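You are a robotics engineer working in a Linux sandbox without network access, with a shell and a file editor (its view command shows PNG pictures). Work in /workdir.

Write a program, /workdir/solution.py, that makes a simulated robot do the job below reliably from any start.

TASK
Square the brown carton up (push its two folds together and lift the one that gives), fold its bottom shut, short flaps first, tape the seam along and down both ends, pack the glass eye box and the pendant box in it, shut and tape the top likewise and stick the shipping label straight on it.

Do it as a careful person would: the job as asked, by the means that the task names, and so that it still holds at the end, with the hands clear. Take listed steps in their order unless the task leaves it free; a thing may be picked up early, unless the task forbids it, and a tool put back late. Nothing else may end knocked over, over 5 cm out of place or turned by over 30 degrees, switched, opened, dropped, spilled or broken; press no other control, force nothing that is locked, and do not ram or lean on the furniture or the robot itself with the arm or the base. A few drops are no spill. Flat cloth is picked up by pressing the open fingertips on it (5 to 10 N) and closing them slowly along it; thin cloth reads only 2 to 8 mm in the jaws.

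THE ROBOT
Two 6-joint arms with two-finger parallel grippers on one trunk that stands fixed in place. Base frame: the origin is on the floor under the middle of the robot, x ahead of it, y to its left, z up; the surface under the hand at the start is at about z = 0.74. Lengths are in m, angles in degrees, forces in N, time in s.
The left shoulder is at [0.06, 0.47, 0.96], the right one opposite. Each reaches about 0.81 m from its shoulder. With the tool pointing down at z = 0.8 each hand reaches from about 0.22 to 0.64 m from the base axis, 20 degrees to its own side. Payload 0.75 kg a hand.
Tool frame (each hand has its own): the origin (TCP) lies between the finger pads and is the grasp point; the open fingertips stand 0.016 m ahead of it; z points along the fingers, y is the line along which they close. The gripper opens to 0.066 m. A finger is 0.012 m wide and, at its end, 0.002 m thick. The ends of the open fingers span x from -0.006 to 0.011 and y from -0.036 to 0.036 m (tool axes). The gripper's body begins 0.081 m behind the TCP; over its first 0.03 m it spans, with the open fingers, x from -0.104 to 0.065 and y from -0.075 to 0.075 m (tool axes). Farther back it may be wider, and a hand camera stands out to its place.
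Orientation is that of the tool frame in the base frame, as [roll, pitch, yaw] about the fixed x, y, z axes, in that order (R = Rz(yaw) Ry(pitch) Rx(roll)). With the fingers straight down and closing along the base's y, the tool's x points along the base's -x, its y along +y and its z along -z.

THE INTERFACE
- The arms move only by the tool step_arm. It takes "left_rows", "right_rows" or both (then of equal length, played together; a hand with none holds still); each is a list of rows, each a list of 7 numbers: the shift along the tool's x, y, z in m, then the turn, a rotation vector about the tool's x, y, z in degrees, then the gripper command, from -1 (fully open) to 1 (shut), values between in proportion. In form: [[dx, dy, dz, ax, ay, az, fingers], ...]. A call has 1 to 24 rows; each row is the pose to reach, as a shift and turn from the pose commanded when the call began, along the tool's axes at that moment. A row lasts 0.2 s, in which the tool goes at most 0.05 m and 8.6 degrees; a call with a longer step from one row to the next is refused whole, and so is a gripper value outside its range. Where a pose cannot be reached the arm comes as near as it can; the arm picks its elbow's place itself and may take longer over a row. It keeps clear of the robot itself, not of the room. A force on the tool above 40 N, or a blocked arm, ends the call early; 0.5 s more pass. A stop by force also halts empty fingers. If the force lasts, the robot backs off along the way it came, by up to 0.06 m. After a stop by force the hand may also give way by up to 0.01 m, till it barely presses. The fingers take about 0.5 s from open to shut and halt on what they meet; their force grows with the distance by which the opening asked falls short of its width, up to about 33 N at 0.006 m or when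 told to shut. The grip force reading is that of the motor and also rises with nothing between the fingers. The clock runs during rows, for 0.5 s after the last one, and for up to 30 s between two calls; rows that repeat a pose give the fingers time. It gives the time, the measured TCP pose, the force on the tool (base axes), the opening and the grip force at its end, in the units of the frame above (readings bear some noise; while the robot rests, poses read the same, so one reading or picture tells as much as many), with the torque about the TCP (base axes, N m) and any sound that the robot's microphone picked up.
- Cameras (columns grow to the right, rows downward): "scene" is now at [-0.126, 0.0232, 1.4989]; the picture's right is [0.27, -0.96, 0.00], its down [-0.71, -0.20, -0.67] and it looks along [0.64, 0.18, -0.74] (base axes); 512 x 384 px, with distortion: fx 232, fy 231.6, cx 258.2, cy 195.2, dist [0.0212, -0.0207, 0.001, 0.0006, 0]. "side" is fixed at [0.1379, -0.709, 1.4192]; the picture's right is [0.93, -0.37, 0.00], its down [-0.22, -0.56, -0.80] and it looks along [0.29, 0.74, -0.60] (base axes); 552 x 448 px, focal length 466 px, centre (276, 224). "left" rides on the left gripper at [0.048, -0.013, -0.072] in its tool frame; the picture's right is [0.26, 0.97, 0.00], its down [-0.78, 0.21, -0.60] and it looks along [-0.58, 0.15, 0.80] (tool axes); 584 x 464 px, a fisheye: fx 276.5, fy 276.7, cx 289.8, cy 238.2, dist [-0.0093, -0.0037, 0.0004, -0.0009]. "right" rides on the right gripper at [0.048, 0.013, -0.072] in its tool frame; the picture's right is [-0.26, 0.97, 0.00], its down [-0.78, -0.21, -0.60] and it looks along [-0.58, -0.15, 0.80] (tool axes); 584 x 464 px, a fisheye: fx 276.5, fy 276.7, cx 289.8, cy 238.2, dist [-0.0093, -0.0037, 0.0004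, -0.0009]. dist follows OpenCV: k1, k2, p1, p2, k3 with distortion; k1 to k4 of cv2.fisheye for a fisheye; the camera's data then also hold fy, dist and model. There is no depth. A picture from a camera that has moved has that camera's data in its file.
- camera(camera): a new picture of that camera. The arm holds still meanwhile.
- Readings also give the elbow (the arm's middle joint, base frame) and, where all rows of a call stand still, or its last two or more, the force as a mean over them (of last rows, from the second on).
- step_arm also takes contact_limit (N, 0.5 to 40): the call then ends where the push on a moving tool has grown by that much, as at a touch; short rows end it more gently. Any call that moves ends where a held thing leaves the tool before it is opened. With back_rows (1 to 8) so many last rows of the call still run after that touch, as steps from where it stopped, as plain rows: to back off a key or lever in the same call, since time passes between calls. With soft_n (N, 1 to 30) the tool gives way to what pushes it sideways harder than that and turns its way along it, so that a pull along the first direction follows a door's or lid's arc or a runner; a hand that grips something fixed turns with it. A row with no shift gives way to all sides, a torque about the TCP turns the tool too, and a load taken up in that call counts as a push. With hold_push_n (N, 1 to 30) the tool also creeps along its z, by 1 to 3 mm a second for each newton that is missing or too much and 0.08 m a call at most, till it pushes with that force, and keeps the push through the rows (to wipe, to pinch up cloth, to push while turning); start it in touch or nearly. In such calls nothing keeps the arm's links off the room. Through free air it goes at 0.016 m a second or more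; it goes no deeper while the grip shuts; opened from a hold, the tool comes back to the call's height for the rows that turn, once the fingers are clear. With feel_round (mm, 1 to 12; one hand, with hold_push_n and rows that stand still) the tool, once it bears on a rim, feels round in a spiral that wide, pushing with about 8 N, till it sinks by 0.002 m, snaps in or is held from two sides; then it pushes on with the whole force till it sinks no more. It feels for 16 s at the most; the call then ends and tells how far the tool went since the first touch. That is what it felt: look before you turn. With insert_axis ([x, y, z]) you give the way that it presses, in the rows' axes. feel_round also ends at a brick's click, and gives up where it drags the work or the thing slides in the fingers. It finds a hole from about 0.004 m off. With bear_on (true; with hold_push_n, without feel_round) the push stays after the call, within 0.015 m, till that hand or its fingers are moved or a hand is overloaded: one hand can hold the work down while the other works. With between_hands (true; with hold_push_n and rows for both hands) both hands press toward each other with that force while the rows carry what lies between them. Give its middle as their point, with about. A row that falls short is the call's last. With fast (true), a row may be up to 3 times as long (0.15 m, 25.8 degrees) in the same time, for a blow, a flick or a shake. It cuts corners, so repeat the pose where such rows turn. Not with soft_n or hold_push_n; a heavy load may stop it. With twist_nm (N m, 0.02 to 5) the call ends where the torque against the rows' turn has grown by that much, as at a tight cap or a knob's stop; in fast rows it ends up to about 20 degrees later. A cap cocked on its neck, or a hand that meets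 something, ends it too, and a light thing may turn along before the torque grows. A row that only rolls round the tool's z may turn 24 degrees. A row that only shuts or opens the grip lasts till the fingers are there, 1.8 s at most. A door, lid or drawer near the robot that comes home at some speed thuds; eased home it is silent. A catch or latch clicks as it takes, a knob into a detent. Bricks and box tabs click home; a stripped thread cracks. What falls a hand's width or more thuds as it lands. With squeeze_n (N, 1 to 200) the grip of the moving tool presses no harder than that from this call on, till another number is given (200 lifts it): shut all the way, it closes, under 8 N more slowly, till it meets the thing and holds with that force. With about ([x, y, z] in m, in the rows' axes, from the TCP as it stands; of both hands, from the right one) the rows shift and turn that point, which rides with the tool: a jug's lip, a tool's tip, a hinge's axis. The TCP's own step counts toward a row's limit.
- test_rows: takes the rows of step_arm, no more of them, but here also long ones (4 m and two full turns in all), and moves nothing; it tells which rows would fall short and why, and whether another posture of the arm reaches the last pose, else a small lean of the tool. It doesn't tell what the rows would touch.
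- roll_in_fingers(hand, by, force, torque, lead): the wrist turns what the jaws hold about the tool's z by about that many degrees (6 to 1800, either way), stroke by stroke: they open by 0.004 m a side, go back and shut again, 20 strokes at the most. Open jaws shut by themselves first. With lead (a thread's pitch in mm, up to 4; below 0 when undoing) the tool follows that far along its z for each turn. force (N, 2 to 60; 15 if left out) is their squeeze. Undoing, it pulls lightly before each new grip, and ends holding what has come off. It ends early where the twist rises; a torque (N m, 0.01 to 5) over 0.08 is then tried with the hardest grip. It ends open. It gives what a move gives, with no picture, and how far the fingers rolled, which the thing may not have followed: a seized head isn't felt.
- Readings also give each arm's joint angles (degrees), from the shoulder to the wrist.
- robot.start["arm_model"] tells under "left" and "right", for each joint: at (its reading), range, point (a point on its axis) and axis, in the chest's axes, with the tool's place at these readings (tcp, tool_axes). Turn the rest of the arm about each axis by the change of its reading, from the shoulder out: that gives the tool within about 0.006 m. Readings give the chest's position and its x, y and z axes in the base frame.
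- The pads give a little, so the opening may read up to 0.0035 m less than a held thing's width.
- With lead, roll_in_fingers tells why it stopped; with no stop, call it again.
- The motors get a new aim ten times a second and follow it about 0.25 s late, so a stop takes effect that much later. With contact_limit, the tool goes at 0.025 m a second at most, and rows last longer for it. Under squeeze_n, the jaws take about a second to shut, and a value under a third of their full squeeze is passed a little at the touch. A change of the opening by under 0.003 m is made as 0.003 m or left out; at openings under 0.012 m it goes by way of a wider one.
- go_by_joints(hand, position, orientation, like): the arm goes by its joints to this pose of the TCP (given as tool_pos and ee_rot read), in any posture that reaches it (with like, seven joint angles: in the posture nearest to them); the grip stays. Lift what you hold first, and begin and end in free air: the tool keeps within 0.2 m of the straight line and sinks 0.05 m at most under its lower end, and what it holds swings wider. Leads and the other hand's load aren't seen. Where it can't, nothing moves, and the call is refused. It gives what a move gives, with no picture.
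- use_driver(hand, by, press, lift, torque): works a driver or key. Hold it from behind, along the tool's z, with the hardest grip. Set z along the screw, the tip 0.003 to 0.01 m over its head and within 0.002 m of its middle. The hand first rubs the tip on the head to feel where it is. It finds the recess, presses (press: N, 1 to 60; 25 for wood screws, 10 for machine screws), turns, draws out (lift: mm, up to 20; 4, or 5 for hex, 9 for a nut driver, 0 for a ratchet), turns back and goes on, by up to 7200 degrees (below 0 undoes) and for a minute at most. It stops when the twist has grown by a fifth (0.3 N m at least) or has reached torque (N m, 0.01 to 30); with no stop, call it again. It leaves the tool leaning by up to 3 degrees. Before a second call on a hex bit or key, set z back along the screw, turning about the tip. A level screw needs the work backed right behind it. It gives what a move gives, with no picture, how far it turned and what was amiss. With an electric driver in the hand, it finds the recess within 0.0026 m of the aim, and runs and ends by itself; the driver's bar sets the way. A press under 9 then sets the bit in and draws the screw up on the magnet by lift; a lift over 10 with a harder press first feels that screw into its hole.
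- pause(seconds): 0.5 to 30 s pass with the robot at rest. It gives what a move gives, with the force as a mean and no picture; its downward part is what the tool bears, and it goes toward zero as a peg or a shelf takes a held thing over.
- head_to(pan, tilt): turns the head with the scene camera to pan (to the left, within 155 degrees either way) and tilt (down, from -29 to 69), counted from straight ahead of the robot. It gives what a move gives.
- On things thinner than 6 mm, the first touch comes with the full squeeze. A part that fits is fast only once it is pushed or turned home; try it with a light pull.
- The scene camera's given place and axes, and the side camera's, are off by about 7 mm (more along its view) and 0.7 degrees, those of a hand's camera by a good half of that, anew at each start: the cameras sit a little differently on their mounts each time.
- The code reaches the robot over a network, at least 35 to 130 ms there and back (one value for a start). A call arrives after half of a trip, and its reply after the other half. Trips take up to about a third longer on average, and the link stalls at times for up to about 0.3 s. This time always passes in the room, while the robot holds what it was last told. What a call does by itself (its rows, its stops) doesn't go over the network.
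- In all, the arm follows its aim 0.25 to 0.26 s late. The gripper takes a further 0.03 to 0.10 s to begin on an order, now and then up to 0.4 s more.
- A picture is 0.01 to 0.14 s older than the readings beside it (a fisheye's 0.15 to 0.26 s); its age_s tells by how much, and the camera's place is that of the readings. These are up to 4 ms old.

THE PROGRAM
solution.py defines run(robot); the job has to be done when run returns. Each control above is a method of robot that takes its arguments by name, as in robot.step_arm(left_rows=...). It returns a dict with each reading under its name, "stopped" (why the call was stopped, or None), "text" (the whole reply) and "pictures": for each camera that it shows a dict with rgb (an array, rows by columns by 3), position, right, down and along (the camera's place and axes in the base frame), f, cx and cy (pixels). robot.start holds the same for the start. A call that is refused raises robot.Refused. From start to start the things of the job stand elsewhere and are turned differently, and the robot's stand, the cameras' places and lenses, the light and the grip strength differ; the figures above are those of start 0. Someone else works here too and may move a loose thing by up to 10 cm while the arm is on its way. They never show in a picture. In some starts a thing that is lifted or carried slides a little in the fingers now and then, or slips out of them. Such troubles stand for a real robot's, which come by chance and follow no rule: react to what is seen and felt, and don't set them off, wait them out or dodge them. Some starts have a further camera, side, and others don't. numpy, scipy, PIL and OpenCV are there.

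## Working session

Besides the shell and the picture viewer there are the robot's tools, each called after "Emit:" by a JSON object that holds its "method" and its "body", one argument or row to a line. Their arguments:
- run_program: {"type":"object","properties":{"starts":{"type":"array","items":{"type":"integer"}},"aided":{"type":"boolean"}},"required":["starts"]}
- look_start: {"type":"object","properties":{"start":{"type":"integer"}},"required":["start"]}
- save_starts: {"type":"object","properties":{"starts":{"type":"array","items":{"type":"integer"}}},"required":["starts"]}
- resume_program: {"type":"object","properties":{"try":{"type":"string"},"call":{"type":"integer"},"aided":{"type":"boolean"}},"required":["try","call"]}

Start 0 reads:
clock: 0.0
left_tool_pos: [0.3503, 0.2275, 1.0479]
left_ee_rot: [179.5, -0.7, 179.9]
left_ft_force: [-0.1, 0.3, -0.1]
left_moment: [0.03, -0.01, -0.02]
left_width: 0.0659
left_gripper_force: 0.1
left_joint angles: [39.8, 4.2, 0.0, 87.2, 0.1, 89.4, 39.7]
left_elbow: [0.122, 0.418, 1.2548]
right_tool_pos: [0.3437, -0.0752, 0.9638]
right_ee_rot: [-179.2, -0.5, -179.7]
right_ft_force: [0.4, 0.0, 0.3]
right_moment: [0.03, 0.01, 0.02]
right_width: 0.0659
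right_gripper_force: 0.1
right_joint angles: [54.3, 27.6, 0.0, 69.1, 0.0, 84.3, 53.9]
right_elbow: [0.172, -0.3141, 1.1981]
chest position: [-0.0001, -0.0, 0.9599]
chest axes: [[1.0, -0.0002, 0.0], [0.0002, 1.0, 0.0], [0.0, 0.0, 1.0]]
head pan, tilt: [16.0, 47.9]
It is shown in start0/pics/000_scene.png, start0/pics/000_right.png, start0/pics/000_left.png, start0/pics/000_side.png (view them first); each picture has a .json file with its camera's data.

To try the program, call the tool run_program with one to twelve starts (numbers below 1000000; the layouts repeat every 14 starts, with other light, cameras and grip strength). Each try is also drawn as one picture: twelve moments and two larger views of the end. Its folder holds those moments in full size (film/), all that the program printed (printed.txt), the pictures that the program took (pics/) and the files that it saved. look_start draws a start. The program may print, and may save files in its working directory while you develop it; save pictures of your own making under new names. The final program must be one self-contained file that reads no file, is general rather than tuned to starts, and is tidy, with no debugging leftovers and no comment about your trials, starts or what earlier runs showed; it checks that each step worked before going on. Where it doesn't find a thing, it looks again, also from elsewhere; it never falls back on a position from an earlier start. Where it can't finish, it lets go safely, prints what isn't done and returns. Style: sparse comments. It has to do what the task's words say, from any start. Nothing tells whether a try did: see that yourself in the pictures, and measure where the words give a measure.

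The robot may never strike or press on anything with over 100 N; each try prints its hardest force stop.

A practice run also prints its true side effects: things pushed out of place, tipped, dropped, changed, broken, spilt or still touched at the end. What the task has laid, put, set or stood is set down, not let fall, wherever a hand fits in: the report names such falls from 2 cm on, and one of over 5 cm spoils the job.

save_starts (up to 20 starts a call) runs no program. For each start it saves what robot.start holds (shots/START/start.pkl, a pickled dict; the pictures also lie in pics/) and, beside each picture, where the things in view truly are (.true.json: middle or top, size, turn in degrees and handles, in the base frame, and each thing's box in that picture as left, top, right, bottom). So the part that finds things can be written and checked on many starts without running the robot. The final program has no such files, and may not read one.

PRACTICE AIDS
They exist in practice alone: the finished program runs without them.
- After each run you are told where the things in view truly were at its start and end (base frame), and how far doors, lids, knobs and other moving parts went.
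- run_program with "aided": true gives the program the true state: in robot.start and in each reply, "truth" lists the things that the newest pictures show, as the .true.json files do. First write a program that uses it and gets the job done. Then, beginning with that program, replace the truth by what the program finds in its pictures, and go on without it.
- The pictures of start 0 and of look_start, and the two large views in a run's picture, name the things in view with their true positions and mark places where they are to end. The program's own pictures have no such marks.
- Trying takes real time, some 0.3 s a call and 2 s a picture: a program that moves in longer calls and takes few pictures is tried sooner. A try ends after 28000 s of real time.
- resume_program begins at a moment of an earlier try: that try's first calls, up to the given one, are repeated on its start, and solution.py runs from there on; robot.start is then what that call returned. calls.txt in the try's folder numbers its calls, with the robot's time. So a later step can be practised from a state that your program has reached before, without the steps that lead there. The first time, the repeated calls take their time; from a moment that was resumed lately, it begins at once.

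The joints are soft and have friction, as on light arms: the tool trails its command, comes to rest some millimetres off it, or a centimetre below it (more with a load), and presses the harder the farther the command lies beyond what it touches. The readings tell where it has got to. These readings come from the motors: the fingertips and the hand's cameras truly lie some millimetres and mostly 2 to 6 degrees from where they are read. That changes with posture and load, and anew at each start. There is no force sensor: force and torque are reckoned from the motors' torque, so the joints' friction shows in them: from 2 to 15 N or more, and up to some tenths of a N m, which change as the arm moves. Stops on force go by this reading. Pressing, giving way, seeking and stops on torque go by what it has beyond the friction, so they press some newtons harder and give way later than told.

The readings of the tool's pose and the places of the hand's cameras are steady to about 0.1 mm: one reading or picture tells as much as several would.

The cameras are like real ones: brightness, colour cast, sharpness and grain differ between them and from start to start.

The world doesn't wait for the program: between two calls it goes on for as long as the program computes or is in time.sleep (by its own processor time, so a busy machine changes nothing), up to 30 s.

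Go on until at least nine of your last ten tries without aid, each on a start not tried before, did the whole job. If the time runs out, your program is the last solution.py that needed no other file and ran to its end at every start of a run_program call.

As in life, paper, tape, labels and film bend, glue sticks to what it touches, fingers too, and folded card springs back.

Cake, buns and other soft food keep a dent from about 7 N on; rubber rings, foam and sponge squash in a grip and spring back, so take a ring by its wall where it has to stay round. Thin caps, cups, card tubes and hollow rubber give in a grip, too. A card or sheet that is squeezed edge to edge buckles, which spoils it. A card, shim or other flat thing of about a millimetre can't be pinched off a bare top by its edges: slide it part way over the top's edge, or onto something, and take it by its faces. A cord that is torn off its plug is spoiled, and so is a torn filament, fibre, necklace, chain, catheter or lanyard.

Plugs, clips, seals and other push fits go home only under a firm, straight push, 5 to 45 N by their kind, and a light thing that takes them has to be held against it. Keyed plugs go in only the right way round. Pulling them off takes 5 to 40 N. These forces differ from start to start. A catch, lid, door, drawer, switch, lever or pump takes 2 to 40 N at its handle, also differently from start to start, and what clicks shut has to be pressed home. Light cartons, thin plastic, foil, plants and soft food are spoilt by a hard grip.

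```bash
cd /workdir; ls -laR . | head -60; nproc; free -g; python3 -c "import numpy, scipy, cv2, PIL; print(numpy.__version__, scipy.__version__, cv2.__version__, PIL.__version__)"
```

```text
.:
total 16
drwxr-xr-x  4 agent agent 4096 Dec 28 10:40 .
drwxr-xr-x 22 root  root  4096 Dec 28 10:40 ..
drwxr-xr-x  2 agent agent 4096 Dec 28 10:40 pics
drwxr-xr-x  3 agent agent 4096 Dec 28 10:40 start0

./pics:
total 8
drwxr-xr-x 2 agent agent 4096 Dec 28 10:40 .
drwxr-xr-x 4 agent agent 4096 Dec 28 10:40 ..

./start0:
total 12
drwxr-xr-x 3 agent agent 4096 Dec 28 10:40 .
drwxr-xr-x 4 agent agent 4096 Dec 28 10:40 ..
drwxr-xr-x 2 agent agent 4096 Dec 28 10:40 pics

./start0/pics:
total 1464
drwxr-xr-x 2 agent agent   4096 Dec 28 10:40 .
drwxr-xr-x 3 agent agent   4096 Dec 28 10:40 ..
-rw-r--r-- 1 agent agent    275 Jan  1  1970 000_left.json
-rw-r--r-- 1 agent agent 384069 Jan  1  1970 000_left.png
-rw-r--r-- 1 agent agent    275 Jan  1  1970 000_right.json
-rw-r--r-- 1 agent agent 399713 Jan  1  1970 000_right.png
-rw-r--r-- 1 agent agent    272 Jan  1  1970 000_scene.json
-rw-r--r-- 1 agent agent 291005 Jan  1  1970 000_scene.png
-rw-r--r-- 1 agent agent    196 Jan  1  1970 000_side.json
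-rw-r--r-- 1 agent agent 393033 Jan  1  1970 000_side.png
2
               total        used        free      shared  buff/cache   available
Mem:               3           0           3           0           0           3
Swap:              0           0           0
2.3.5 1.16.1 4.12.0 12.3.0
```

View /workdir/start0/pics/000_scene.png

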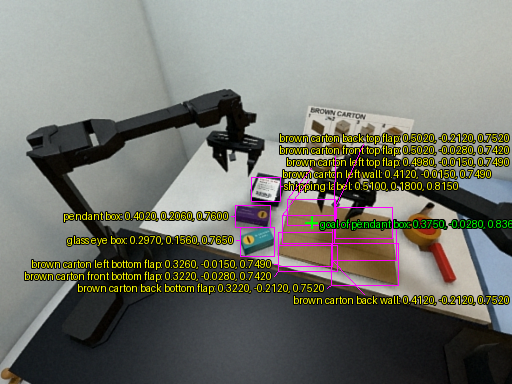

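View /workdir/start0/pics/000_right.png

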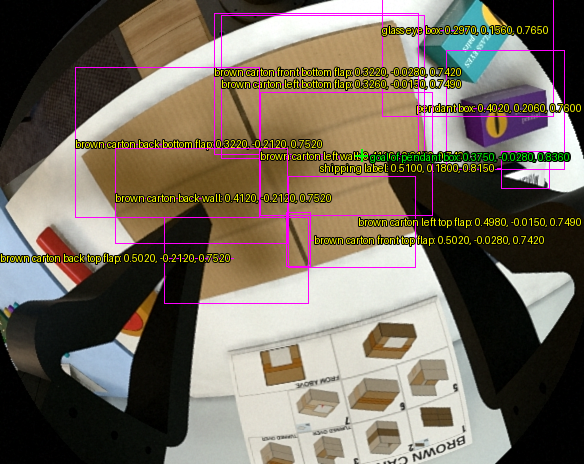

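View /workdir/start0/pics/000_left.png

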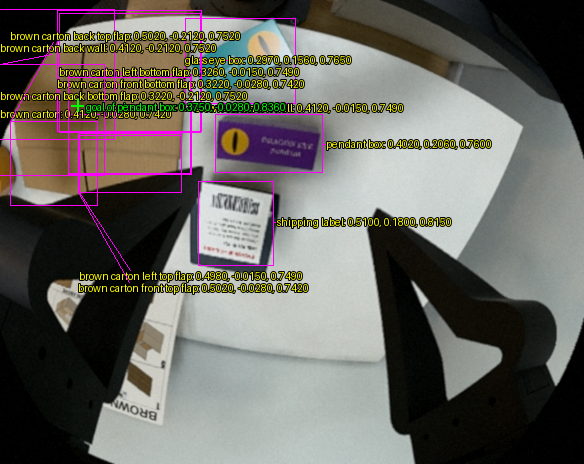

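View /workdir/start0/pics/000_side.png

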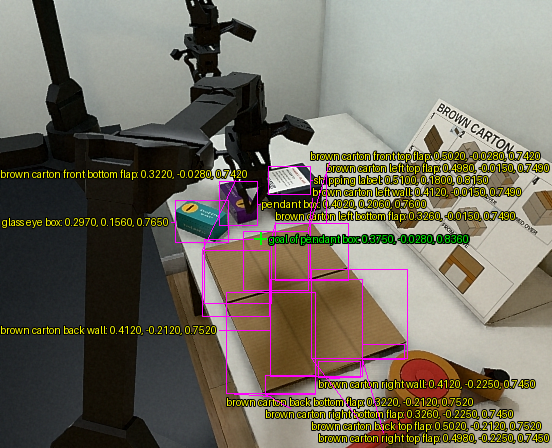

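Emit:
{"method": "save_starts", "body": {
  "starts": [0,1,2,3,4,5,6,7,8,9,10,11,12,13]
}}

```text
shots/0: start.pkl, pics/000_scene.true.json, pics/000_right.true.json, pics/000_left.true.json, pics/000_side.true.json
shots/1: start.pkl, pics/000_scene.true.json, pics/000_right.true.json, pics/000_left.true.json, pics/000_side.true.json
shots/2: start.pkl, pics/000_scene.true.json, pics/000_right.true.json, pics/000_left.true.json, pics/000_side.true.json
shots/3: start.pkl, pics/000_scene.true.json, pics/000_right.true.json, pics/000_left.true.json, pics/000_side.true.json
shots/4: start.pkl, pics/000_scene.true.json, pics/000_right.true.json, pics/000_left.true.json, pics/000_side.true.json
shots/5: start.pkl, pics/000_scene.true.json, pics/000_right.true.json, pics/000_left.true.json, pics/000_side.true.json
shots/6: start.pkl, pics/000_scene.true.json, pics/000_right.true.json, pics/000_left.true.json, pics/000_side.true.json
shots/7: start.pkl, pics/000_scene.true.json, pics/000_right.true.json, pics/000_left.true.json, pics/000_side.true.json
shots/8: start.pkl, pics/000_scene.true.json, pics/000_right.true.json, pics/000_left.true.json, pics/000_side.true.json
shots/9: start.pkl, pics/000_scene.true.json, pics/000_right.true.json, pics/000_left.true.json, pics/000_side.true.json
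shots/10: start.pkl, pics/000_scene.true.json, pics/000_right.true.json, pics/000_left.true.json, pics/000_side.true.json
shots/11: start.pkl, pics/000_scene.true.json, pics/000_right.true.json, pics/000_left.true.json, pics/000_side.true.json
shots/12: start.pkl, pics/000_scene.true.json, pics/000_right.true.json, pics/000_left.true.json, pics/000_side.true.json
shots/13: start.pkl, pics/000_scene.true.json, pics/000_right.true.json, pics/000_left.true.json, pics/000_side.true.json
```

```bash
cd /workdir; cat start0/pics/*.json; ls -R shots | head -40; ls pics | head
```

```text
{"position": [0.3019, 0.2146, 1.1212], "right": [-0.254, 0.9671, 0.0118], "down": [0.7822, 0.1982, 0.5907], "along": [0.5689, 0.1593, -0.8068], "f": 276.5, "cx": 289.8, "cy": 238.2, "fy": 276.7, "dist": [-0.0093, -0.0037, 0.0004, -0.0009], "model": "fisheye", "age_s": 0.169}{"position": [0.296, -0.062, 1.0364], "right": [0.2501, 0.9681, -0.0142], "down": [0.7812, -0.193, 0.5936], "along": [0.5719, -0.1596, -0.8047], "f": 276.5, "cx": 289.8, "cy": 238.2, "fy": 276.7, "dist": [-0.0093, -0.0037, 0.0004, -0.0009], "model": "fisheye", "age_s": 0.23}{"position": [-0.126, 0.0232, 1.4989], "right": [0.2746, -0.9615, 0.0], "down": [-0.714, -0.2039, -0.6698], "along": [0.644, 0.184, -0.7425], "f": 232.0, "cx": 258.2, "cy": 195.2, "fy": 231.6, "dist": [0.0212, -0.0207, 0.001, 0.0006, 0], "model": "radial", "age_s": 0.054}{"position": [0.1379, -0.709, 1.4192], "right": [0.9289, -0.3702, 0.0], "down": [-0.2238, -0.5616, -0.7966], "along": [0.2949, 0.74, -0.6045], "f": 465.5, "cx": 276.0, "cy": 224.0, "age_s": 0.035}shots:
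0
1
10
11
12
13
2
3
4
5
6
7
8
9

shots/0:
pics
start.pkl

shots/0/pics:
000_left.json
000_left.png
000_left.true.json
000_right.json
000_right.png
000_right.true.json
000_scene.json
000_scene.png
000_scene.true.json
000_side.json
000_side.png
000_side.true.json

shots/1:
pics
start.pkl

shots/1/pics:
000_left.json
```

```bash
cd /workdir; python3 -c "
import json
for c in ['scene']:
    d=json.load(open(f'shots/0/pics/000_{c}.true.json'))
    print(json.dumps(d,indent=None))
import pickle
s=pickle.load(open('shots/0/start.pkl','rb'))
for k,v in s.items():
    if k=='pictures':
        for c,p in v.items(): print(c,{a:(b if a!='rgb' else b.shape) for a,b in p.items()})
    else: print(k,v)
"
```

```text
{"time_s": 0.0, "things": [{"name": "brown carton", "centre": [0.412, -0.028, 0.742], "size": [0.21, 0.086, 0.004], "yaw": -90.0, "tilt": 0, "foot_top_z": [0.74, 0.743]}, {"name": "glass eye box", "centre": [0.297, 0.156, 0.765], "size": [0.11, 0.055, 0.05], "yaw": -52.0, "tilt": 0, "foot_top_z": [0.74, 0.79], "box": [240, 227, 274, 256]}, {"name": "brown carton inside", "top": [0.375, -0.028, 0.836], "size": [0.198, 0.173], "yaw": -90.0}, {"name": "pendant box", "centre": [0.402, 0.206, 0.76], "size": [0.13, 0.052, 0.04], "yaw": 94.0, "tilt": 0, "foot_top_z": [0.74, 0.78], "box": [235, 205, 270, 227]}, {"name": "shipping label", "centre": [0.51, 0.18, 0.815], "size": [0.092, 0.114, 0.0], "yaw": -90.0, "tilt": 0, "foot_top_z": [0.814, 0.816], "box": [251, 177, 280, 201]}, {"name": "brown carton left bottom flap", "centre": [0.326, -0.015, 0.749], "handles": [[0.287, -0.045, 0.75]], "moves": "turns", "axis": [0.0, -1.0, 0.03], "pivot": [0.373, -0.015, 0.749], "now": 0.0, "shut_open": [90.0, 0.0], "box": [278, 232, 332, 266]}, {"name": "brown carton front bottom flap", "centre":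 [0.322, -0.028, 0.742], "handles": [[0.283, 0.006, 0.742]], "moves": "turns", "axis": [0.0, 1.0, 0.0], "pivot": [0.369, -0.028, 0.742], "now": 0.0, "shut_open": [90.0, 0.0], "box": [278, 245, 337, 271]}, {"name": "brown carton left wall", "centre": [0.412, -0.015, 0.749], "moves": "turns", "axis": [-1.0, 0.0, 0.0], "pivot": [0.412, -0.107, 0.75], "now": 2.0, "shut_open": [90.0, 0.0], "box": [282, 215, 334, 243]}, {"name": "brown carton back bottom flap", "centre": [0.322, -0.212, 0.752], "handles": [[0.283, -0.246, 0.752]], "moves": "turns", "axis": [0.0, -1.0, 0.0], "pivot": [0.369, -0.212, 0.752], "now": 0.0, "shut_open": [90.0, 0.0], "box": [331, 243, 398, 285]}, {"name": "brown carton back wall", "centre": [0.412, -0.212, 0.752], "moves": "turns", "axis": [-1.0, 0.0, 0.0], "pivot": [0.412, -0.317, 0.75], "now": 178.0, "shut_open": [90.0, 0.0], "box": [332, 224, 396, 260]}, {"name": "brown carton right bottom flap", "centre": [0.326, -0.225, 0.745], "handles": [[0.287, -0.195, 0.744]], "moves": "turns", "axis": [0.0, 1.0, -0.03], "pivot": [0.373, -0.225, 0.745], "now": -0.0, "shut_open": [90.0, 0.0]}, {"name": "brown carton left top flap", "centre": [0.498, -0.015, 0.749], "handles": [[0.537, -0.015, 0.749]], "moves": "turns", "axis": [0.0, 1.0, -0.03], "pivot": [0.451, -0.015, 0.749], "now": 0.0, "shut_open": [90.0, 0.0], "box": [287, 199, 335, 225]}, {"name": "brown carton front top flap", "centre": [0.502, -0.028, 0.742], "handles": [[0.541, -0.028, 0.742]], "moves": "turns", "axis": [0.0, -1.0, 0.0], "pivot": [0.455, -0.028, 0.742], "now": 0.0, "shut_open": [90.0, 0.0], "box": [334, 208, 336, 224]}, {"name": "brown carton right wall", "centre": [0.412, -0.225, 0.745], "moves": "turns", "axis": [-1.0, 0.0, 0.0], "pivot": [0.412, -0.133, 0.743], "now": 2.0, "shut_open":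 [90.0, 0.0]}, {"name": "brown carton back top flap", "centre": [0.502, -0.212, 0.752], "handles": [[0.541, -0.212, 0.752]], "moves": "turns", "axis": [0.0, 1.0, 0.0], "pivot": [0.455, -0.212, 0.752], "now": 0.0, "shut_open": [90.0, 0.0], "box": [335, 207, 392, 238]}, {"name": "brown carton right top flap", "centre": [0.498, -0.225, 0.745], "handles": [[0.537, -0.225, 0.745]], "moves": "turns", "axis": [0.0, -1.0, 0.03], "pivot": [0.451, -0.225, 0.745], "now": -0.0, "shut_open": [90.0, 0.0]}]}
stopped None
text clock: 0.0
left_tool_pos: [0.3503, 0.2275, 1.0479]
left_ee_rot: [179.5, -0.7, 179.9]
left_ft_force: [-0.1, 0.3, -0.1]
left_moment: [0.03, -0.01, -0.02]
left_width: 0.0659
left_gripper_force: 0.1
left_joint angles: [39.8, 4.2, 0.0, 87.2, 0.1, 89.4, 39.7]
left_elbow: [0.122, 0.418, 1.2548]
right_tool_pos: [0.3437, -0.0752, 0.9638]
right_ee_rot: [-179.2, -0.5, -179.7]
right_ft_force: [0.4, 0.0, 0.3]
right_moment: [0.03, 0.01, 0.02]
right_width: 0.0659
right_gripper_force: 0.1
right_joint angles: [54.3, 27.6, 0.0, 69.1, 0.0, 84.3, 53.9]
right_elbow: [0.172, -0.3141, 1.1981]
chest position: [-0.0001, -0.0, 0.9599]
chest axes: [[1.0, -0.0002, 0.0], [0.0002, 1.0, 0.0], [0.0, 0.0, 1.0]]
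head pan, tilt: [16.0, 47.9]
clock 0.0
left_tool_pos [0.3503, 0.2275, 1.0479]
left_ee_rot [179.5, -0.7, 179.9]
left_ft_force [-0.1, 0.3, -0.1]
left_moment [0.03, -0.01, -0.02]
left_width 0.0659
left_gripper_force 0.1
left_joint angles [39.8, 4.2, 0.0, 87.2, 0.1, 89.4, 39.7]
left_elbow [0.122, 0.418, 1.2548]
right_tool_pos [0.3437, -0.0752, 0.9638]
right_ee_rot [-179.2, -0.5, -179.7]
right_ft_force [0.4, 0.0, 0.3]
right_moment [0.03, 0.01, 0.02]
right_width 0.0659
right_gripper_force 0.1
right_joint angles [54.3, 27.6, 0.0, 69.1, 0.0, 84.3, 53.9]
right_elbow [0.172, -0.3141, 1.1981]
chest position [-0.0001, -0.0, 0.9599]
chest axes [[1.0, -0.0002, 0.0], [0.0002, 1.0, 0.0], [0.0, 0.0, 1.0]]
head pan, tilt [16.0, 47.9]
scene {'position': array([-0.126 ,  0.0232,  1.4989]), 'right': array([ 0.2746, -0.9615,  0.    ]), 'down': array([-0.714 , -0.2039, -0.6698]), 'along': array([ 0.644 ,  0.184 , -0.7425]), 'f': 232.0, 'cx': 258.2, 'cy': 195.2, 'fy': 231.6, 'dist': array([ 0.0212, -0.0207,  0.001 ,  0.0006,  0.    ]), 'model': 'radial', 'age_s': 0.054, 'rgb': (384, 512, 3)}
right {'position': array([ 0.296 , -0.062 ,  1.0364]), 'right': array([ 0.2501,  0.9681, -0.0142]), 'down': array([ 0.7812, -0.193 ,  0.5936]), 'along': array([ 0.5719, -0.1596, -0.8047]), 'f': 276.5, 'cx': 289.8, 'cy': 238.2, 'fy': 276.7, 'dist': array([-0.0093, -0.0037,  0.0004, -0.0009]), 'model': 'fisheye', 'age_s': 0.23, 'rgb': (464, 584, 3)}
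left {'position': array([0.3019, 0.2146, 1.1212]), 'right': array([-0.254 ,  0.9671,  0.0118]), 'down': array([0.7822, 0.1982, 0.5907]), 'along': array([ 0.5689,  0.1593, -0.8068]), 'f': 276.5, 'cx': 289.8, 'cy': 238.2, 'fy': 276.7, 'dist': array([-0.0093, -0.0037,  0.0004, -0.0009]), 'model': 'fisheye', 'age_s': 0.169, 'rgb': (464, 584, 3)}
side {'position': array([ 0.1379, -0.709 ,  1.4192]), 'right': array([ 0.9289, -0.3702,  0.    ]), 'down': array([-0.2238, -0.5616, -0.7966]), 'along': array([ 0.2949,  0.74  , -0.6045]), 'f': 465.5, 'cx': 276.0, 'cy': 224.0, 'age_s': 0.035, 'rgb': (448, 552, 3)}
arm_model {'left': {'at': [39.84, 4.16, 0.0, 87.25, 0.09, 89.45, 39.67], 'range': [[-175.0, 175.0], [-104.0, 70.0], [0.0, 0.0], [2.0, 178.0], [-175.0, 175.0], [-105.0, 126.0], [-175.0, 175.0]], 'point': [[0.06, 0.47, -0.048], [0.06, 0.47, 0.0], [0.06, 0.47, 0.0], [0.1223, 0.418, 0.2949], [0.2758, 0.2899, 0.29], [0.3526, 0.2259, 0.2875], [0.3513, 0.2267, 0.1828]], 'axis': [[0.0, 0.0, -1.0], [0.6406, 0.7678, 0.0], [0.0, 0.0, 0.0], [0.6406, 0.7678, 0.0], [-0.7676, 0.6404, 0.0246], [0.6406, 0.7679, -0.0015], [0.0124, -0.0084, 0.9999]], 'slides': [False, False, False, False, False, False, False], 'tcp': [0.3502, 0.2275, 0.0878], 'tool_axes': [[-0.9999, 0.0021, 0.0116], [0.0022, 1.0, 0.0084], [-0.0116, 0.0084, -0.9999]]}, 'right': {'at': [54.32, 27.59, 0.0, 69.06, -0.01, 84.33, 53.94], 'range': [[-175.0, 175.0], [-104.0, 70.0], [0.0, 0.0], [2.0, 178.0], [-175.0, 175.0], [-105.0, 126.0], [-175.0, 175.0]], 'point': [[0.06, -0.47, -0.0481], [0.06, -0.47, 0.0], [0.06, -0.47, 0.0], [0.1718, -0.3143, 0.2383], [0.2877, -0.1529, 0.2151], [0.3456, -0.0722, 0.2035], [0.3446, -0.0737, 0.0988]], 'axis': [[0.0, 0.0, 1.0], [-0.8123, 0.5833, 0.0], [0.0, 0.0, 0.0], [-0.8123, 0.5833, 0.0], [0.5794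, 0.8068, -0.1159], [-0.8123, 0.5833, -0.0003], [-0.0098, -0.0141, -0.9999]], 'slides': [False, False, False, False, False, False, False], 'tcp': [0.3438, -0.075, 0.0038], 'tool_axes': [[-0.9999, -0.0057, 0.0091], [-0.0059, 0.9999, -0.0141], [-0.009, -0.0141, -0.9999]]}}
```

```bash
cd /workdir; mkdir -p tmp; python3 -c "
from PIL import Image
for c in ['scene','side','right','left']:
    im=Image.open(f'shots/0/pics/000_{c}.png'); print(im.size)
    im.resize((im.width*2,im.height*2),Image.LANCZOS).save(f'tmp/s0_{c}.png')
"
```

```text
(512, 384)
(552, 448)
(584, 464)
(584, 464)
```

View /workdir/tmp/s0_scene.png

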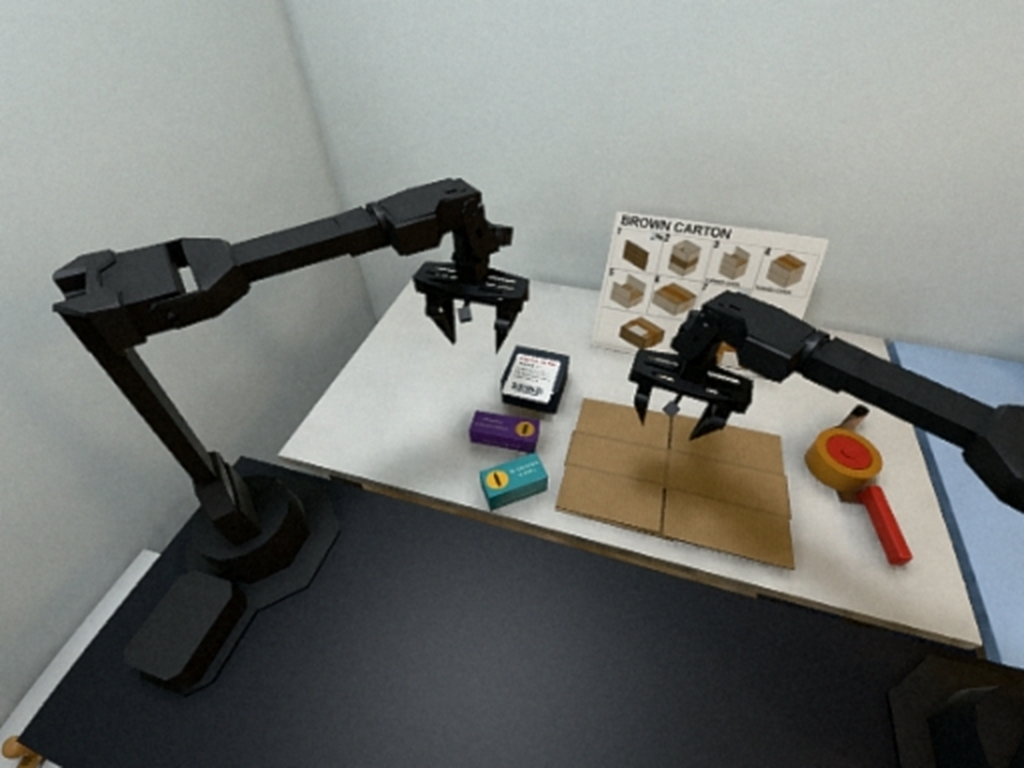

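View /workdir/tmp/s0_side.png

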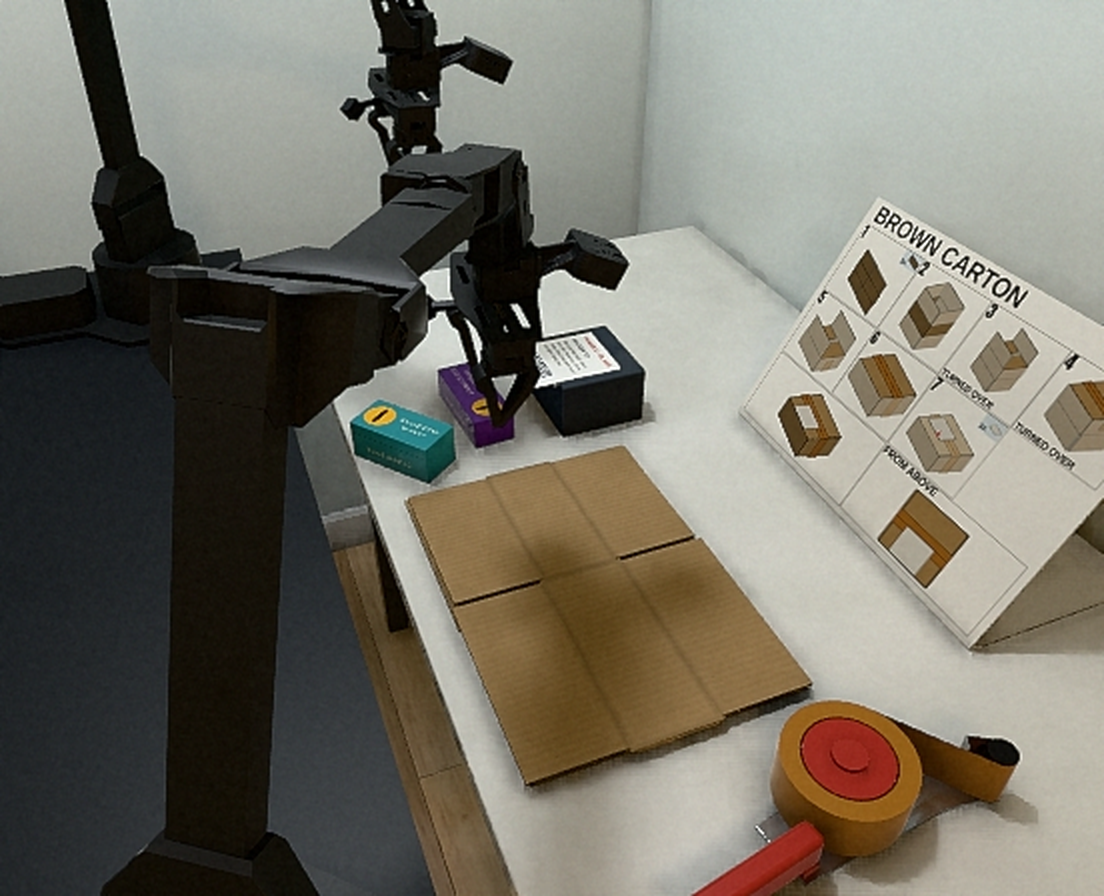

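View /workdir/tmp/s0_right.png

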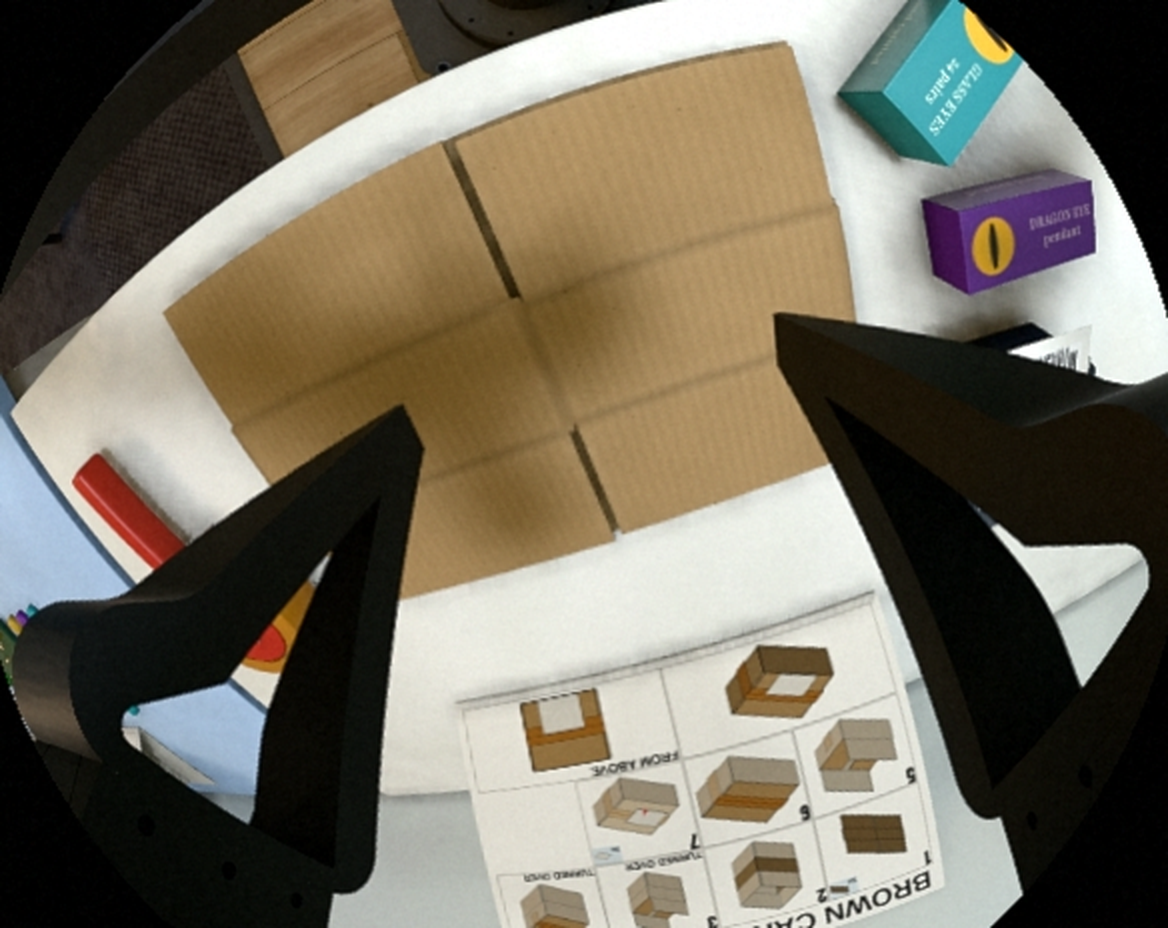

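```bash
cd /workdir; python3 -c "
from PIL import Image, ImageDraw
for name,rng in (('a',range(0,6)),('b',range(6,14))):
    n=len(rng)
    W=Image.new('RGB',(3*560 if name=='a' else 3*560,((n+2)//3)*420))
    for i,s in enumerate(rng):
        im=Image.open(f'shots/{s}/pics/000_scene.png').crop((110,60,512,360)).resize((560,420),Image.LANCZOS)
        ImageDraw.Draw(im).text((5,5),str(s),fill=(255,0,0))
        W.paste(im,((i%3)*560,(i//3)*420))
    W.save(f'tmp/all_{name}.png')
"
python3 -c "
import json,pickle
for s in range(14):
    T={}
    for c in ['scene','side','right','left']:
        try: d=json.load(open(f'/workdir/shots/{s}/pics/000_{c}.true.json'))
        except: continue
        for t in d['things']: T[t['name']]=t
    st=pickle.load(open(f'/workdir/shots/{s}/start.pkl','rb'))
    print('---',s,list(st['pictures']),st['left_tool_pos'],st['right_tool_pos'],st['chest position'],st['head pan, tilt'])
    for n,t in T.items():
        if 'flap' in n or 'wall' in n: continue
        print('  ',n,{k:v for k,v in t.items() if k not in('name','box')})
"
```

```text
--- 0 ['scene', 'right', 'left', 'side'] [0.3503, 0.2275, 1.0479] [0.3437, -0.0752, 0.9638] [-0.0001, -0.0, 0.9599] [16.0, 47.9]
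   brown carton {'centre': [0.412, -0.028, 0.742], 'size': [0.21, 0.086, 0.004], 'yaw': -90.0, 'tilt': 0, 'foot_top_z': [0.74, 0.743]}
   glass eye box {'centre': [0.297, 0.156, 0.765], 'size': [0.11, 0.055, 0.05], 'yaw': -52.0, 'tilt': 0, 'foot_top_z': [0.74, 0.79]}
   brown carton inside {'top': [0.375, -0.028, 0.836], 'size': [0.198, 0.173], 'yaw': -90.0}
   pendant box {'centre': [0.402, 0.206, 0.76], 'size': [0.13, 0.052, 0.04], 'yaw': 94.0, 'tilt': 0, 'foot_top_z': [0.74, 0.78]}
   shipping label {'centre': [0.51, 0.18, 0.815], 'size': [0.092, 0.114, 0.0], 'yaw': -90.0, 'tilt': 0, 'foot_top_z': [0.814, 0.816]}
--- 1 ['scene', 'right', 'left', 'side'] [0.2991, 0.189, 1.0839] [0.2846, -0.0435, 1.0561] [-0.0, -0.0002, 0.9601] [13.6, 44.0]
   brown carton {'centre': [0.39, -0.009, 0.742], 'size': [0.21, 0.086, 0.004], 'yaw': -88.0, 'tilt': 0, 'foot_top_z': [0.74, 0.743]}
   glass eye box {'centre': [0.313, 0.257, 0.765], 'size': [0.11, 0.055, 0.05], 'yaw': 107.0, 'tilt': 0, 'foot_top_z': [0.74, 0.79]}
   brown carton inside {'top': [0.352, -0.01, 0.836], 'size': [0.198, 0.173], 'yaw': -88.0}
   pendant box {'centre': [0.423, 0.271, 0.76], 'size': [0.13, 0.052, 0.04], 'yaw': -88.0, 'tilt': 0, 'foot_top_z': [0.74, 0.78]}
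   shipping label {'centre': [0.579, 0.175, 0.815], 'size': [0.092, 0.114, 0.0], 'yaw': -74.0, 'tilt': 0, 'foot_top_z': [0.814, 0.816]}
   label feeder {'centre': [0.604, 0.182, 0.777], 'size': [0.12, 0.118, 0.075], 'yaw': -74.0, 'tilt': 0, 'foot_top_z': [0.74, 0.815]}
--- 2 ['scene', 'right', 'left', 'side'] [0.3747, 0.417, 0.9982] [0.3956, -0.4713, 1.0354] [-0.0, -0.0001, 0.96] [0.2, 50.0]
   brown carton {'centre': [0.308, 0.085, 0.742], 'size': [0.21, 0.086, 0.004], 'yaw': -88.0, 'tilt': 0, 'foot_top_z': [0.74, 0.743]}
   glass eye box {'centre': [0.254, 0.326, 0.765], 'size': [0.11, 0.055, 0.05], 'yaw': -88.0, 'tilt': 0, 'foot_top_z': [0.74, 0.79]}
   brown carton inside {'top': [0.271, 0.084, 0.836], 'size': [0.198, 0.173], 'yaw': -88.0}
   pendant box {'centre': [0.361, 0.31, 0.76], 'size': [0.13, 0.052, 0.04], 'yaw': -102.0, 'tilt': 0, 'foot_top_z': [0.74, 0.78]}
   shipping label {'centre': [0.508, 0.294, 0.815], 'size': [0.092, 0.114, 0.0], 'yaw': -114.0, 'tilt': 0, 'foot_top_z': [0.814, 0.816]}
   label feeder {'centre': [0.531, 0.284, 0.777], 'size': [0.12, 0.118, 0.075], 'yaw': -114.0, 'tilt': 0, 'foot_top_z': [0.74, 0.815]}
   red tape gun {'centre': [0.414, -0.314, 0.769], 'size': [0.307, 0.125, 0.058], 'yaw': 3.0, 'tilt': 0, 'foot_top_z': [0.74, 0.798], 'handles': [[0.322, -0.337, 0.769]]}
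   clay scale {'centre': [0.525, -0.78, 0.748], 'size': [0.026, 0.039, 0.016], 'yaw': -96.0, 'tilt': 0, 'foot_top_z': [0.74, 0.756]}
--- 3 ['scene', 'right', 'left', 'side'] [0.4624, 0.3264, 0.9874] [0.3325, -0.1174, 1.047] [0.0, 0.0, 0.9601] [5.8, 42.3]
   brown carton {'centre': [0.408, -0.042, 0.742], 'size': [0.21, 0.086, 0.004], 'yaw': -76.0, 'tilt': 0, 'foot_top_z': [0.74, 0.743]}
   glass eye box {'centre': [0.307, 0.154, 0.765], 'size': [0.11, 0.055, 0.05], 'yaw': -81.0, 'tilt': 0, 'foot_top_z': [0.74, 0.79]}
   brown carton inside {'top': [0.372, -0.051, 0.836], 'size': [0.198, 0.173], 'yaw': -76.0}
   pendant box {'centre': [0.402, 0.176, 0.76], 'size': [0.13, 0.052, 0.04], 'yaw': -92.0, 'tilt': 0, 'foot_top_z': [0.74, 0.78]}
   shipping label {'centre': [0.559, 0.195, 0.815], 'size': [0.092, 0.114, 0.0], 'yaw': -115.0, 'tilt': 0, 'foot_top_z': [0.814, 0.816]}
   label feeder {'centre': [0.583, 0.184, 0.777], 'size': [0.12, 0.118, 0.075], 'yaw': -115.0, 'tilt': 0, 'foot_top_z': [0.74, 0.815]}
--- 4 ['scene', 'right', 'left', 'side'] [0.3149, 0.1604, 1.0552] [0.3376, -0.0995, 1.008] [0.0002, 0.0, 0.9599] [-4.2, 44.0]
   brown carton {'centre': [0.392, -0.062, 0.742], 'size': [0.21, 0.086, 0.004], 'yaw': -97.0, 'tilt': 0, 'foot_top_z': [0.74, 0.743]}
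   glass eye box {'centre': [0.315, 0.233, 0.765], 'size': [0.11, 0.055, 0.05], 'yaw': -82.0, 'tilt': 0, 'foot_top_z': [0.74, 0.79]}
   brown carton inside {'top': [0.355, -0.058, 0.836], 'size': [0.198, 0.173], 'yaw': -97.0}
   pendant box {'centre': [0.407, 0.163, 0.76], 'size': [0.13, 0.052, 0.04], 'yaw': -105.0, 'tilt': 0, 'foot_top_z': [0.74, 0.78]}
   shipping label {'centre': [0.53, 0.163, 0.815], 'size': [0.092, 0.114, 0.0], 'yaw': -98.0, 'tilt': 0, 'foot_top_z': [0.814, 0.816]}
--- 5 ['scene', 'right', 'left', 'side'] [0.3574, 0.2155, 1.0644] [0.3384, -0.0976, 0.9842] [0.0003, -0.0002, 0.9601] [22.9, 57.4]
   brown carton {'centre': [0.437, -0.006, 0.742], 'size': [0.21, 0.086, 0.004], 'yaw': -107.0, 'tilt': 0, 'foot_top_z': [0.74, 0.743]}
   glass eye box {'centre': [0.294, 0.199, 0.765], 'size': [0.11, 0.055, 0.05], 'yaw': 90.0, 'tilt': 0, 'foot_top_z': [0.74, 0.79]}
   brown carton inside {'top': [0.402, 0.005, 0.836], 'size': [0.198, 0.173], 'yaw': -107.0}
   pendant box {'centre': [0.446, 0.246, 0.76], 'size': [0.13, 0.052, 0.04], 'yaw': 51.0, 'tilt': 0, 'foot_top_z': [0.74, 0.78]}
   shipping label {'centre': [0.575, 0.215, 0.815], 'size': [0.092, 0.114, 0.0], 'yaw': -75.0, 'tilt': 0, 'foot_top_z': [0.814, 0.816]}
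   label feeder {'centre': [0.6, 0.222, 0.777], 'size': [0.12, 0.118, 0.075], 'yaw': -75.0, 'tilt': 0, 'foot_top_z': [0.74, 0.815]}
   red tape gun {'centre': [0.519, -0.35, 0.769], 'size': [0.307, 0.125, 0.058], 'yaw': 32.0, 'tilt': 0, 'foot_top_z': [0.74, 0.798], 'handles': [[0.45, -0.415, 0.769]]}
--- 6 ['scene', 'right', 'left', 'side'] [0.3636, 0.2053, 1.0045] [0.2848, -0.0444, 1.0554] [-0.0, -0.0001, 0.9599] [12.5, 49.8]
   brown carton {'centre': [0.439, -0.04, 0.742], 'size': [0.21, 0.086, 0.004], 'yaw': -80.0, 'tilt': 0, 'foot_top_z': [0.74, 0.743]}
   glass eye box {'centre': [0.301, 0.217, 0.765], 'size': [0.11, 0.055, 0.05], 'yaw': -85.0, 'tilt': 0, 'foot_top_z': [0.74, 0.79]}
   brown carton inside {'top': [0.403, -0.046, 0.836], 'size': [0.198, 0.173], 'yaw': -80.0}
   pendant box {'centre': [0.383, 0.211, 0.76], 'size': [0.13, 0.052, 0.04], 'yaw': -89.0, 'tilt': 0, 'foot_top_z': [0.74, 0.78]}
   shipping label {'centre': [0.496, 0.182, 0.815], 'size': [0.092, 0.114, 0.0], 'yaw': -110.0, 'tilt': 0, 'foot_top_z': [0.814, 0.816]}
   label feeder {'centre': [0.521, 0.173, 0.777], 'size': [0.12, 0.118, 0.075], 'yaw': -110.0, 'tilt': 0, 'foot_top_z': [0.74, 0.815]}
--- 7 ['scene', 'right', 'left', 'side'] [0.3075, 0.1747, 1.0875] [0.3415, -0.0841, 1.0034] [0.0001, -0.0, 0.9601] [6.0, 45.4]
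   brown carton {'centre': [0.412, -0.028, 0.742], 'size': [0.21, 0.086, 0.004], 'yaw': -90.0, 'tilt': 0, 'foot_top_z': [0.74, 0.743]}
   glass eye box {'centre': [0.28, 0.204, 0.765], 'size': [0.11, 0.055, 0.05], 'yaw': -91.0, 'tilt': 0, 'foot_top_z': [0.74, 0.79]}
   brown carton inside {'top': [0.375, -0.028, 0.836], 'size': [0.198, 0.173], 'yaw': -90.0}
   pendant box {'centre': [0.386, 0.237, 0.76], 'size': [0.13, 0.052, 0.04], 'yaw': -66.0, 'tilt': 0, 'foot_top_z': [0.74, 0.78]}
   shipping label {'centre': [0.51, 0.18, 0.815], 'size': [0.092, 0.114, 0.0], 'yaw': -90.0, 'tilt': 0, 'foot_top_z': [0.814, 0.816]}
--- 8 ['scene', 'right', 'left', 'side'] [0.3627, 0.2066, 0.9912] [0.3451, -0.0703, 1.0157] [0.0001, 0.0, 0.9603] [17.5, 59.6]
   brown carton {'centre': [0.412, -0.028, 0.742], 'size': [0.21, 0.086, 0.004], 'yaw': -90.0, 'tilt': 0, 'foot_top_z': [0.74, 0.743]}
   glass eye box {'centre': [0.313, 0.259, 0.765], 'size': [0.11, 0.055, 0.05], 'yaw': -91.0, 'tilt': 0, 'foot_top_z': [0.74, 0.79]}
   brown carton inside {'top': [0.375, -0.028, 0.836], 'size': [0.198, 0.173], 'yaw': -90.0}
   pendant box {'centre': [0.4, 0.18, 0.76], 'size': [0.13, 0.052, 0.04], 'yaw': -93.0, 'tilt': 0, 'foot_top_z': [0.74, 0.78]}
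   shipping label {'centre': [0.51, 0.18, 0.815], 'size': [0.092, 0.114, 0.0], 'yaw': -90.0, 'tilt': 0, 'foot_top_z': [0.814, 0.816]}
   label feeder {'centre': [0.536, 0.18, 0.777], 'size': [0.12, 0.118, 0.075], 'yaw': -90.0, 'tilt': 0, 'foot_top_z': [0.74, 0.815]}
--- 9 ['scene', 'right', 'left', 'side'] [0.4127, 0.2939, 1.0228] [0.3464, -0.0655, 1.0109] [0.0, 0.0001, 0.9601] [23.9, 46.2]
   brown carton {'centre': [0.362, -0.028, 0.742], 'size': [0.21, 0.086, 0.004], 'yaw': -90.0, 'tilt': 0, 'foot_top_z': [0.74, 0.743]}
   glass eye box {'centre': [0.26, 0.268, 0.765], 'size': [0.11, 0.055, 0.05], 'yaw': 105.0, 'tilt': 0, 'foot_top_z': [0.74, 0.79]}
   brown carton inside {'top': [0.325, -0.028, 0.836], 'size': [0.198, 0.173], 'yaw': -90.0}
   pendant box {'centre': [0.298, 0.153, 0.76], 'size': [0.13, 0.052, 0.04], 'yaw': 164.0, 'tilt': 0, 'foot_top_z': [0.74, 0.78]}
   shipping label {'centre': [0.46, 0.18, 0.815], 'size': [0.092, 0.114, 0.0], 'yaw': -90.0, 'tilt': 0, 'foot_top_z': [0.814, 0.816]}
   label feeder {'centre': [0.486, 0.18, 0.777], 'size': [0.12, 0.118, 0.075], 'yaw': -90.0, 'tilt': 0, 'foot_top_z': [0.74, 0.815]}
   red tape gun {'centre': [0.424, -0.426, 0.769], 'size': [0.307, 0.125, 0.058], 'yaw': 10.0, 'tilt': 0, 'foot_top_z': [0.74, 0.798], 'handles': [[0.335, -0.459, 0.769]]}
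   leaflet {'centre': [0.759, -0.12, 0.873], 'size': [0.42, 0.193, 0.265], 'yaw': -90.0, 'tilt': 0, 'foot_top_z': [0.74, 1.005]}
--- 10 ['scene', 'right', 'left', 'side'] [0.318, 0.1538, 1.038] [0.3279, -0.1302, 1.047] [0.0, 0.0001, 0.9599] [-1.8, 56.3]
   brown carton {'centre': [0.446, -0.042, 0.742], 'size': [0.21, 0.086, 0.004], 'yaw': -91.0, 'tilt': 0, 'foot_top_z': [0.74, 0.743]}
   glass eye box {'centre': [0.362, 0.175, 0.765], 'size': [0.11, 0.055, 0.05], 'yaw': -86.0, 'tilt': 0, 'foot_top_z': [0.74, 0.79]}
   brown carton inside {'top': [0.409, -0.041, 0.836], 'size': [0.198, 0.173], 'yaw': -91.0}
   pendant box {'centre': [0.45, 0.18, 0.76], 'size': [0.13, 0.052, 0.04], 'yaw': -93.0, 'tilt': 0, 'foot_top_z': [0.74, 0.78]}
   shipping label {'centre': [0.56, 0.18, 0.815], 'size': [0.092, 0.114, 0.0], 'yaw': -90.0, 'tilt': 0, 'foot_top_z': [0.814, 0.816]}
--- 11 ['scene', 'right', 'left', 'side'] [0.3562, 0.2172, 1.0592] [0.3394, -0.0941, 0.9946] [0.0, -0.0001, 0.96] [21.4, 51.7]
   brown carton {'centre': [0.502, -0.06, 0.742], 'size': [0.21, 0.086, 0.004], 'yaw': -90.0, 'tilt': 0, 'foot_top_z': [0.74, 0.743]}
   glass eye box {'centre': [0.341, 0.203, 0.765], 'size': [0.11, 0.055, 0.05], 'yaw': 64.0, 'tilt': 0, 'foot_top_z': [0.74, 0.79]}
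   brown carton inside {'top': [0.465, -0.06, 0.836], 'size': [0.198, 0.173], 'yaw': -90.0}
   pendant box {'centre': [0.44, 0.172, 0.76], 'size': [0.13, 0.052, 0.04], 'yaw': -98.0, 'tilt': 0, 'foot_top_z': [0.74, 0.78]}
   shipping label {'centre': [0.533, 0.218, 0.815], 'size': [0.092, 0.114, 0.0], 'yaw': -90.0, 'tilt': 0, 'foot_top_z': [0.814, 0.816]}
   label feeder {'centre': [0.559, 0.218, 0.777], 'size': [0.12, 0.118, 0.075], 'yaw': -90.0, 'tilt': 0, 'foot_top_z': [0.74, 0.815]}
--- 12 ['scene', 'right', 'left', 'side'] [0.313, 0.1646, 1.0523] [0.4025, -0.1043, 0.9634] [-0.0001, 0.0, 0.9599] [4.5, 59.4]
   brown carton {'centre': [0.412, -0.028, 0.742], 'size': [0.21, 0.086, 0.004], 'yaw': -90.0, 'tilt': 0, 'foot_top_z': [0.74, 0.743]}
   glass eye box {'centre': [0.29, 0.163, 0.765], 'size': [0.11, 0.055, 0.05], 'yaw': -104.0, 'tilt': 0, 'foot_top_z': [0.74, 0.79]}
   brown carton inside {'top': [0.375, -0.028, 0.836], 'size': [0.198, 0.173], 'yaw': -90.0}
   pendant box {'centre': [0.4, 0.18, 0.76], 'size': [0.13, 0.052, 0.04], 'yaw': -93.0, 'tilt': 0, 'foot_top_z': [0.74, 0.78]}
   shipping label {'centre': [0.51, 0.18, 0.815], 'size': [0.092, 0.114, 0.0], 'yaw': -90.0, 'tilt': 0, 'foot_top_z': [0.814, 0.816]}
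   label feeder {'centre': [0.536, 0.18, 0.777], 'size': [0.12, 0.118, 0.075], 'yaw': -90.0, 'tilt': 0, 'foot_top_z': [0.74, 0.815]}
   red tape gun {'centre': [0.474, -0.426, 0.769], 'size': [0.307, 0.125, 0.058], 'yaw': 10.0, 'tilt': 0, 'foot_top_z': [0.74, 0.798], 'handles': [[0.385, -0.459, 0.769]]}
   leaflet {'centre': [0.809, -0.12, 0.873], 'size': [0.42, 0.193, 0.265], 'yaw': -90.0, 'tilt': 0, 'foot_top_z': [0.74, 1.005]}
--- 13 ['scene', 'right', 'left', 'side'] [0.4371, 0.4057, 1.0171] [0.3523, -0.0133, 0.9628] [0.0001, -0.0001, 0.96] [8.4, 54.6]
   brown carton {'centre': [0.362, 0.072, 0.742], 'size': [0.21, 0.086, 0.004], 'yaw': -90.0, 'tilt': 0, 'foot_top_z': [0.74, 0.743]}
   glass eye box {'centre': [0.262, 0.275, 0.765], 'size': [0.11, 0.055, 0.05], 'yaw': -86.0, 'tilt': 0, 'foot_top_z': [0.74, 0.79]}
   brown carton inside {'top': [0.325, 0.072, 0.836], 'size': [0.198, 0.173], 'yaw': -90.0}
   pendant box {'centre': [0.349, 0.3, 0.76], 'size': [0.13, 0.052, 0.04], 'yaw': -94.0, 'tilt': 0, 'foot_top_z': [0.74, 0.78]}
   shipping label {'centre': [0.46, 0.28, 0.815], 'size': [0.092, 0.114, 0.0], 'yaw': -90.0, 'tilt': 0, 'foot_top_z': [0.814, 0.816]}
   label feeder {'centre': [0.486, 0.28, 0.777], 'size': [0.12, 0.118, 0.075], 'yaw': -90.0, 'tilt': 0, 'foot_top_z': [0.74, 0.815]}
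   red tape gun {'centre': [0.424, -0.326, 0.769], 'size': [0.307, 0.125, 0.058], 'yaw': 10.0, 'tilt': 0, 'foot_top_z': [0.74, 0.798], 'handles': [[0.335, -0.359, 0.769]]}
```

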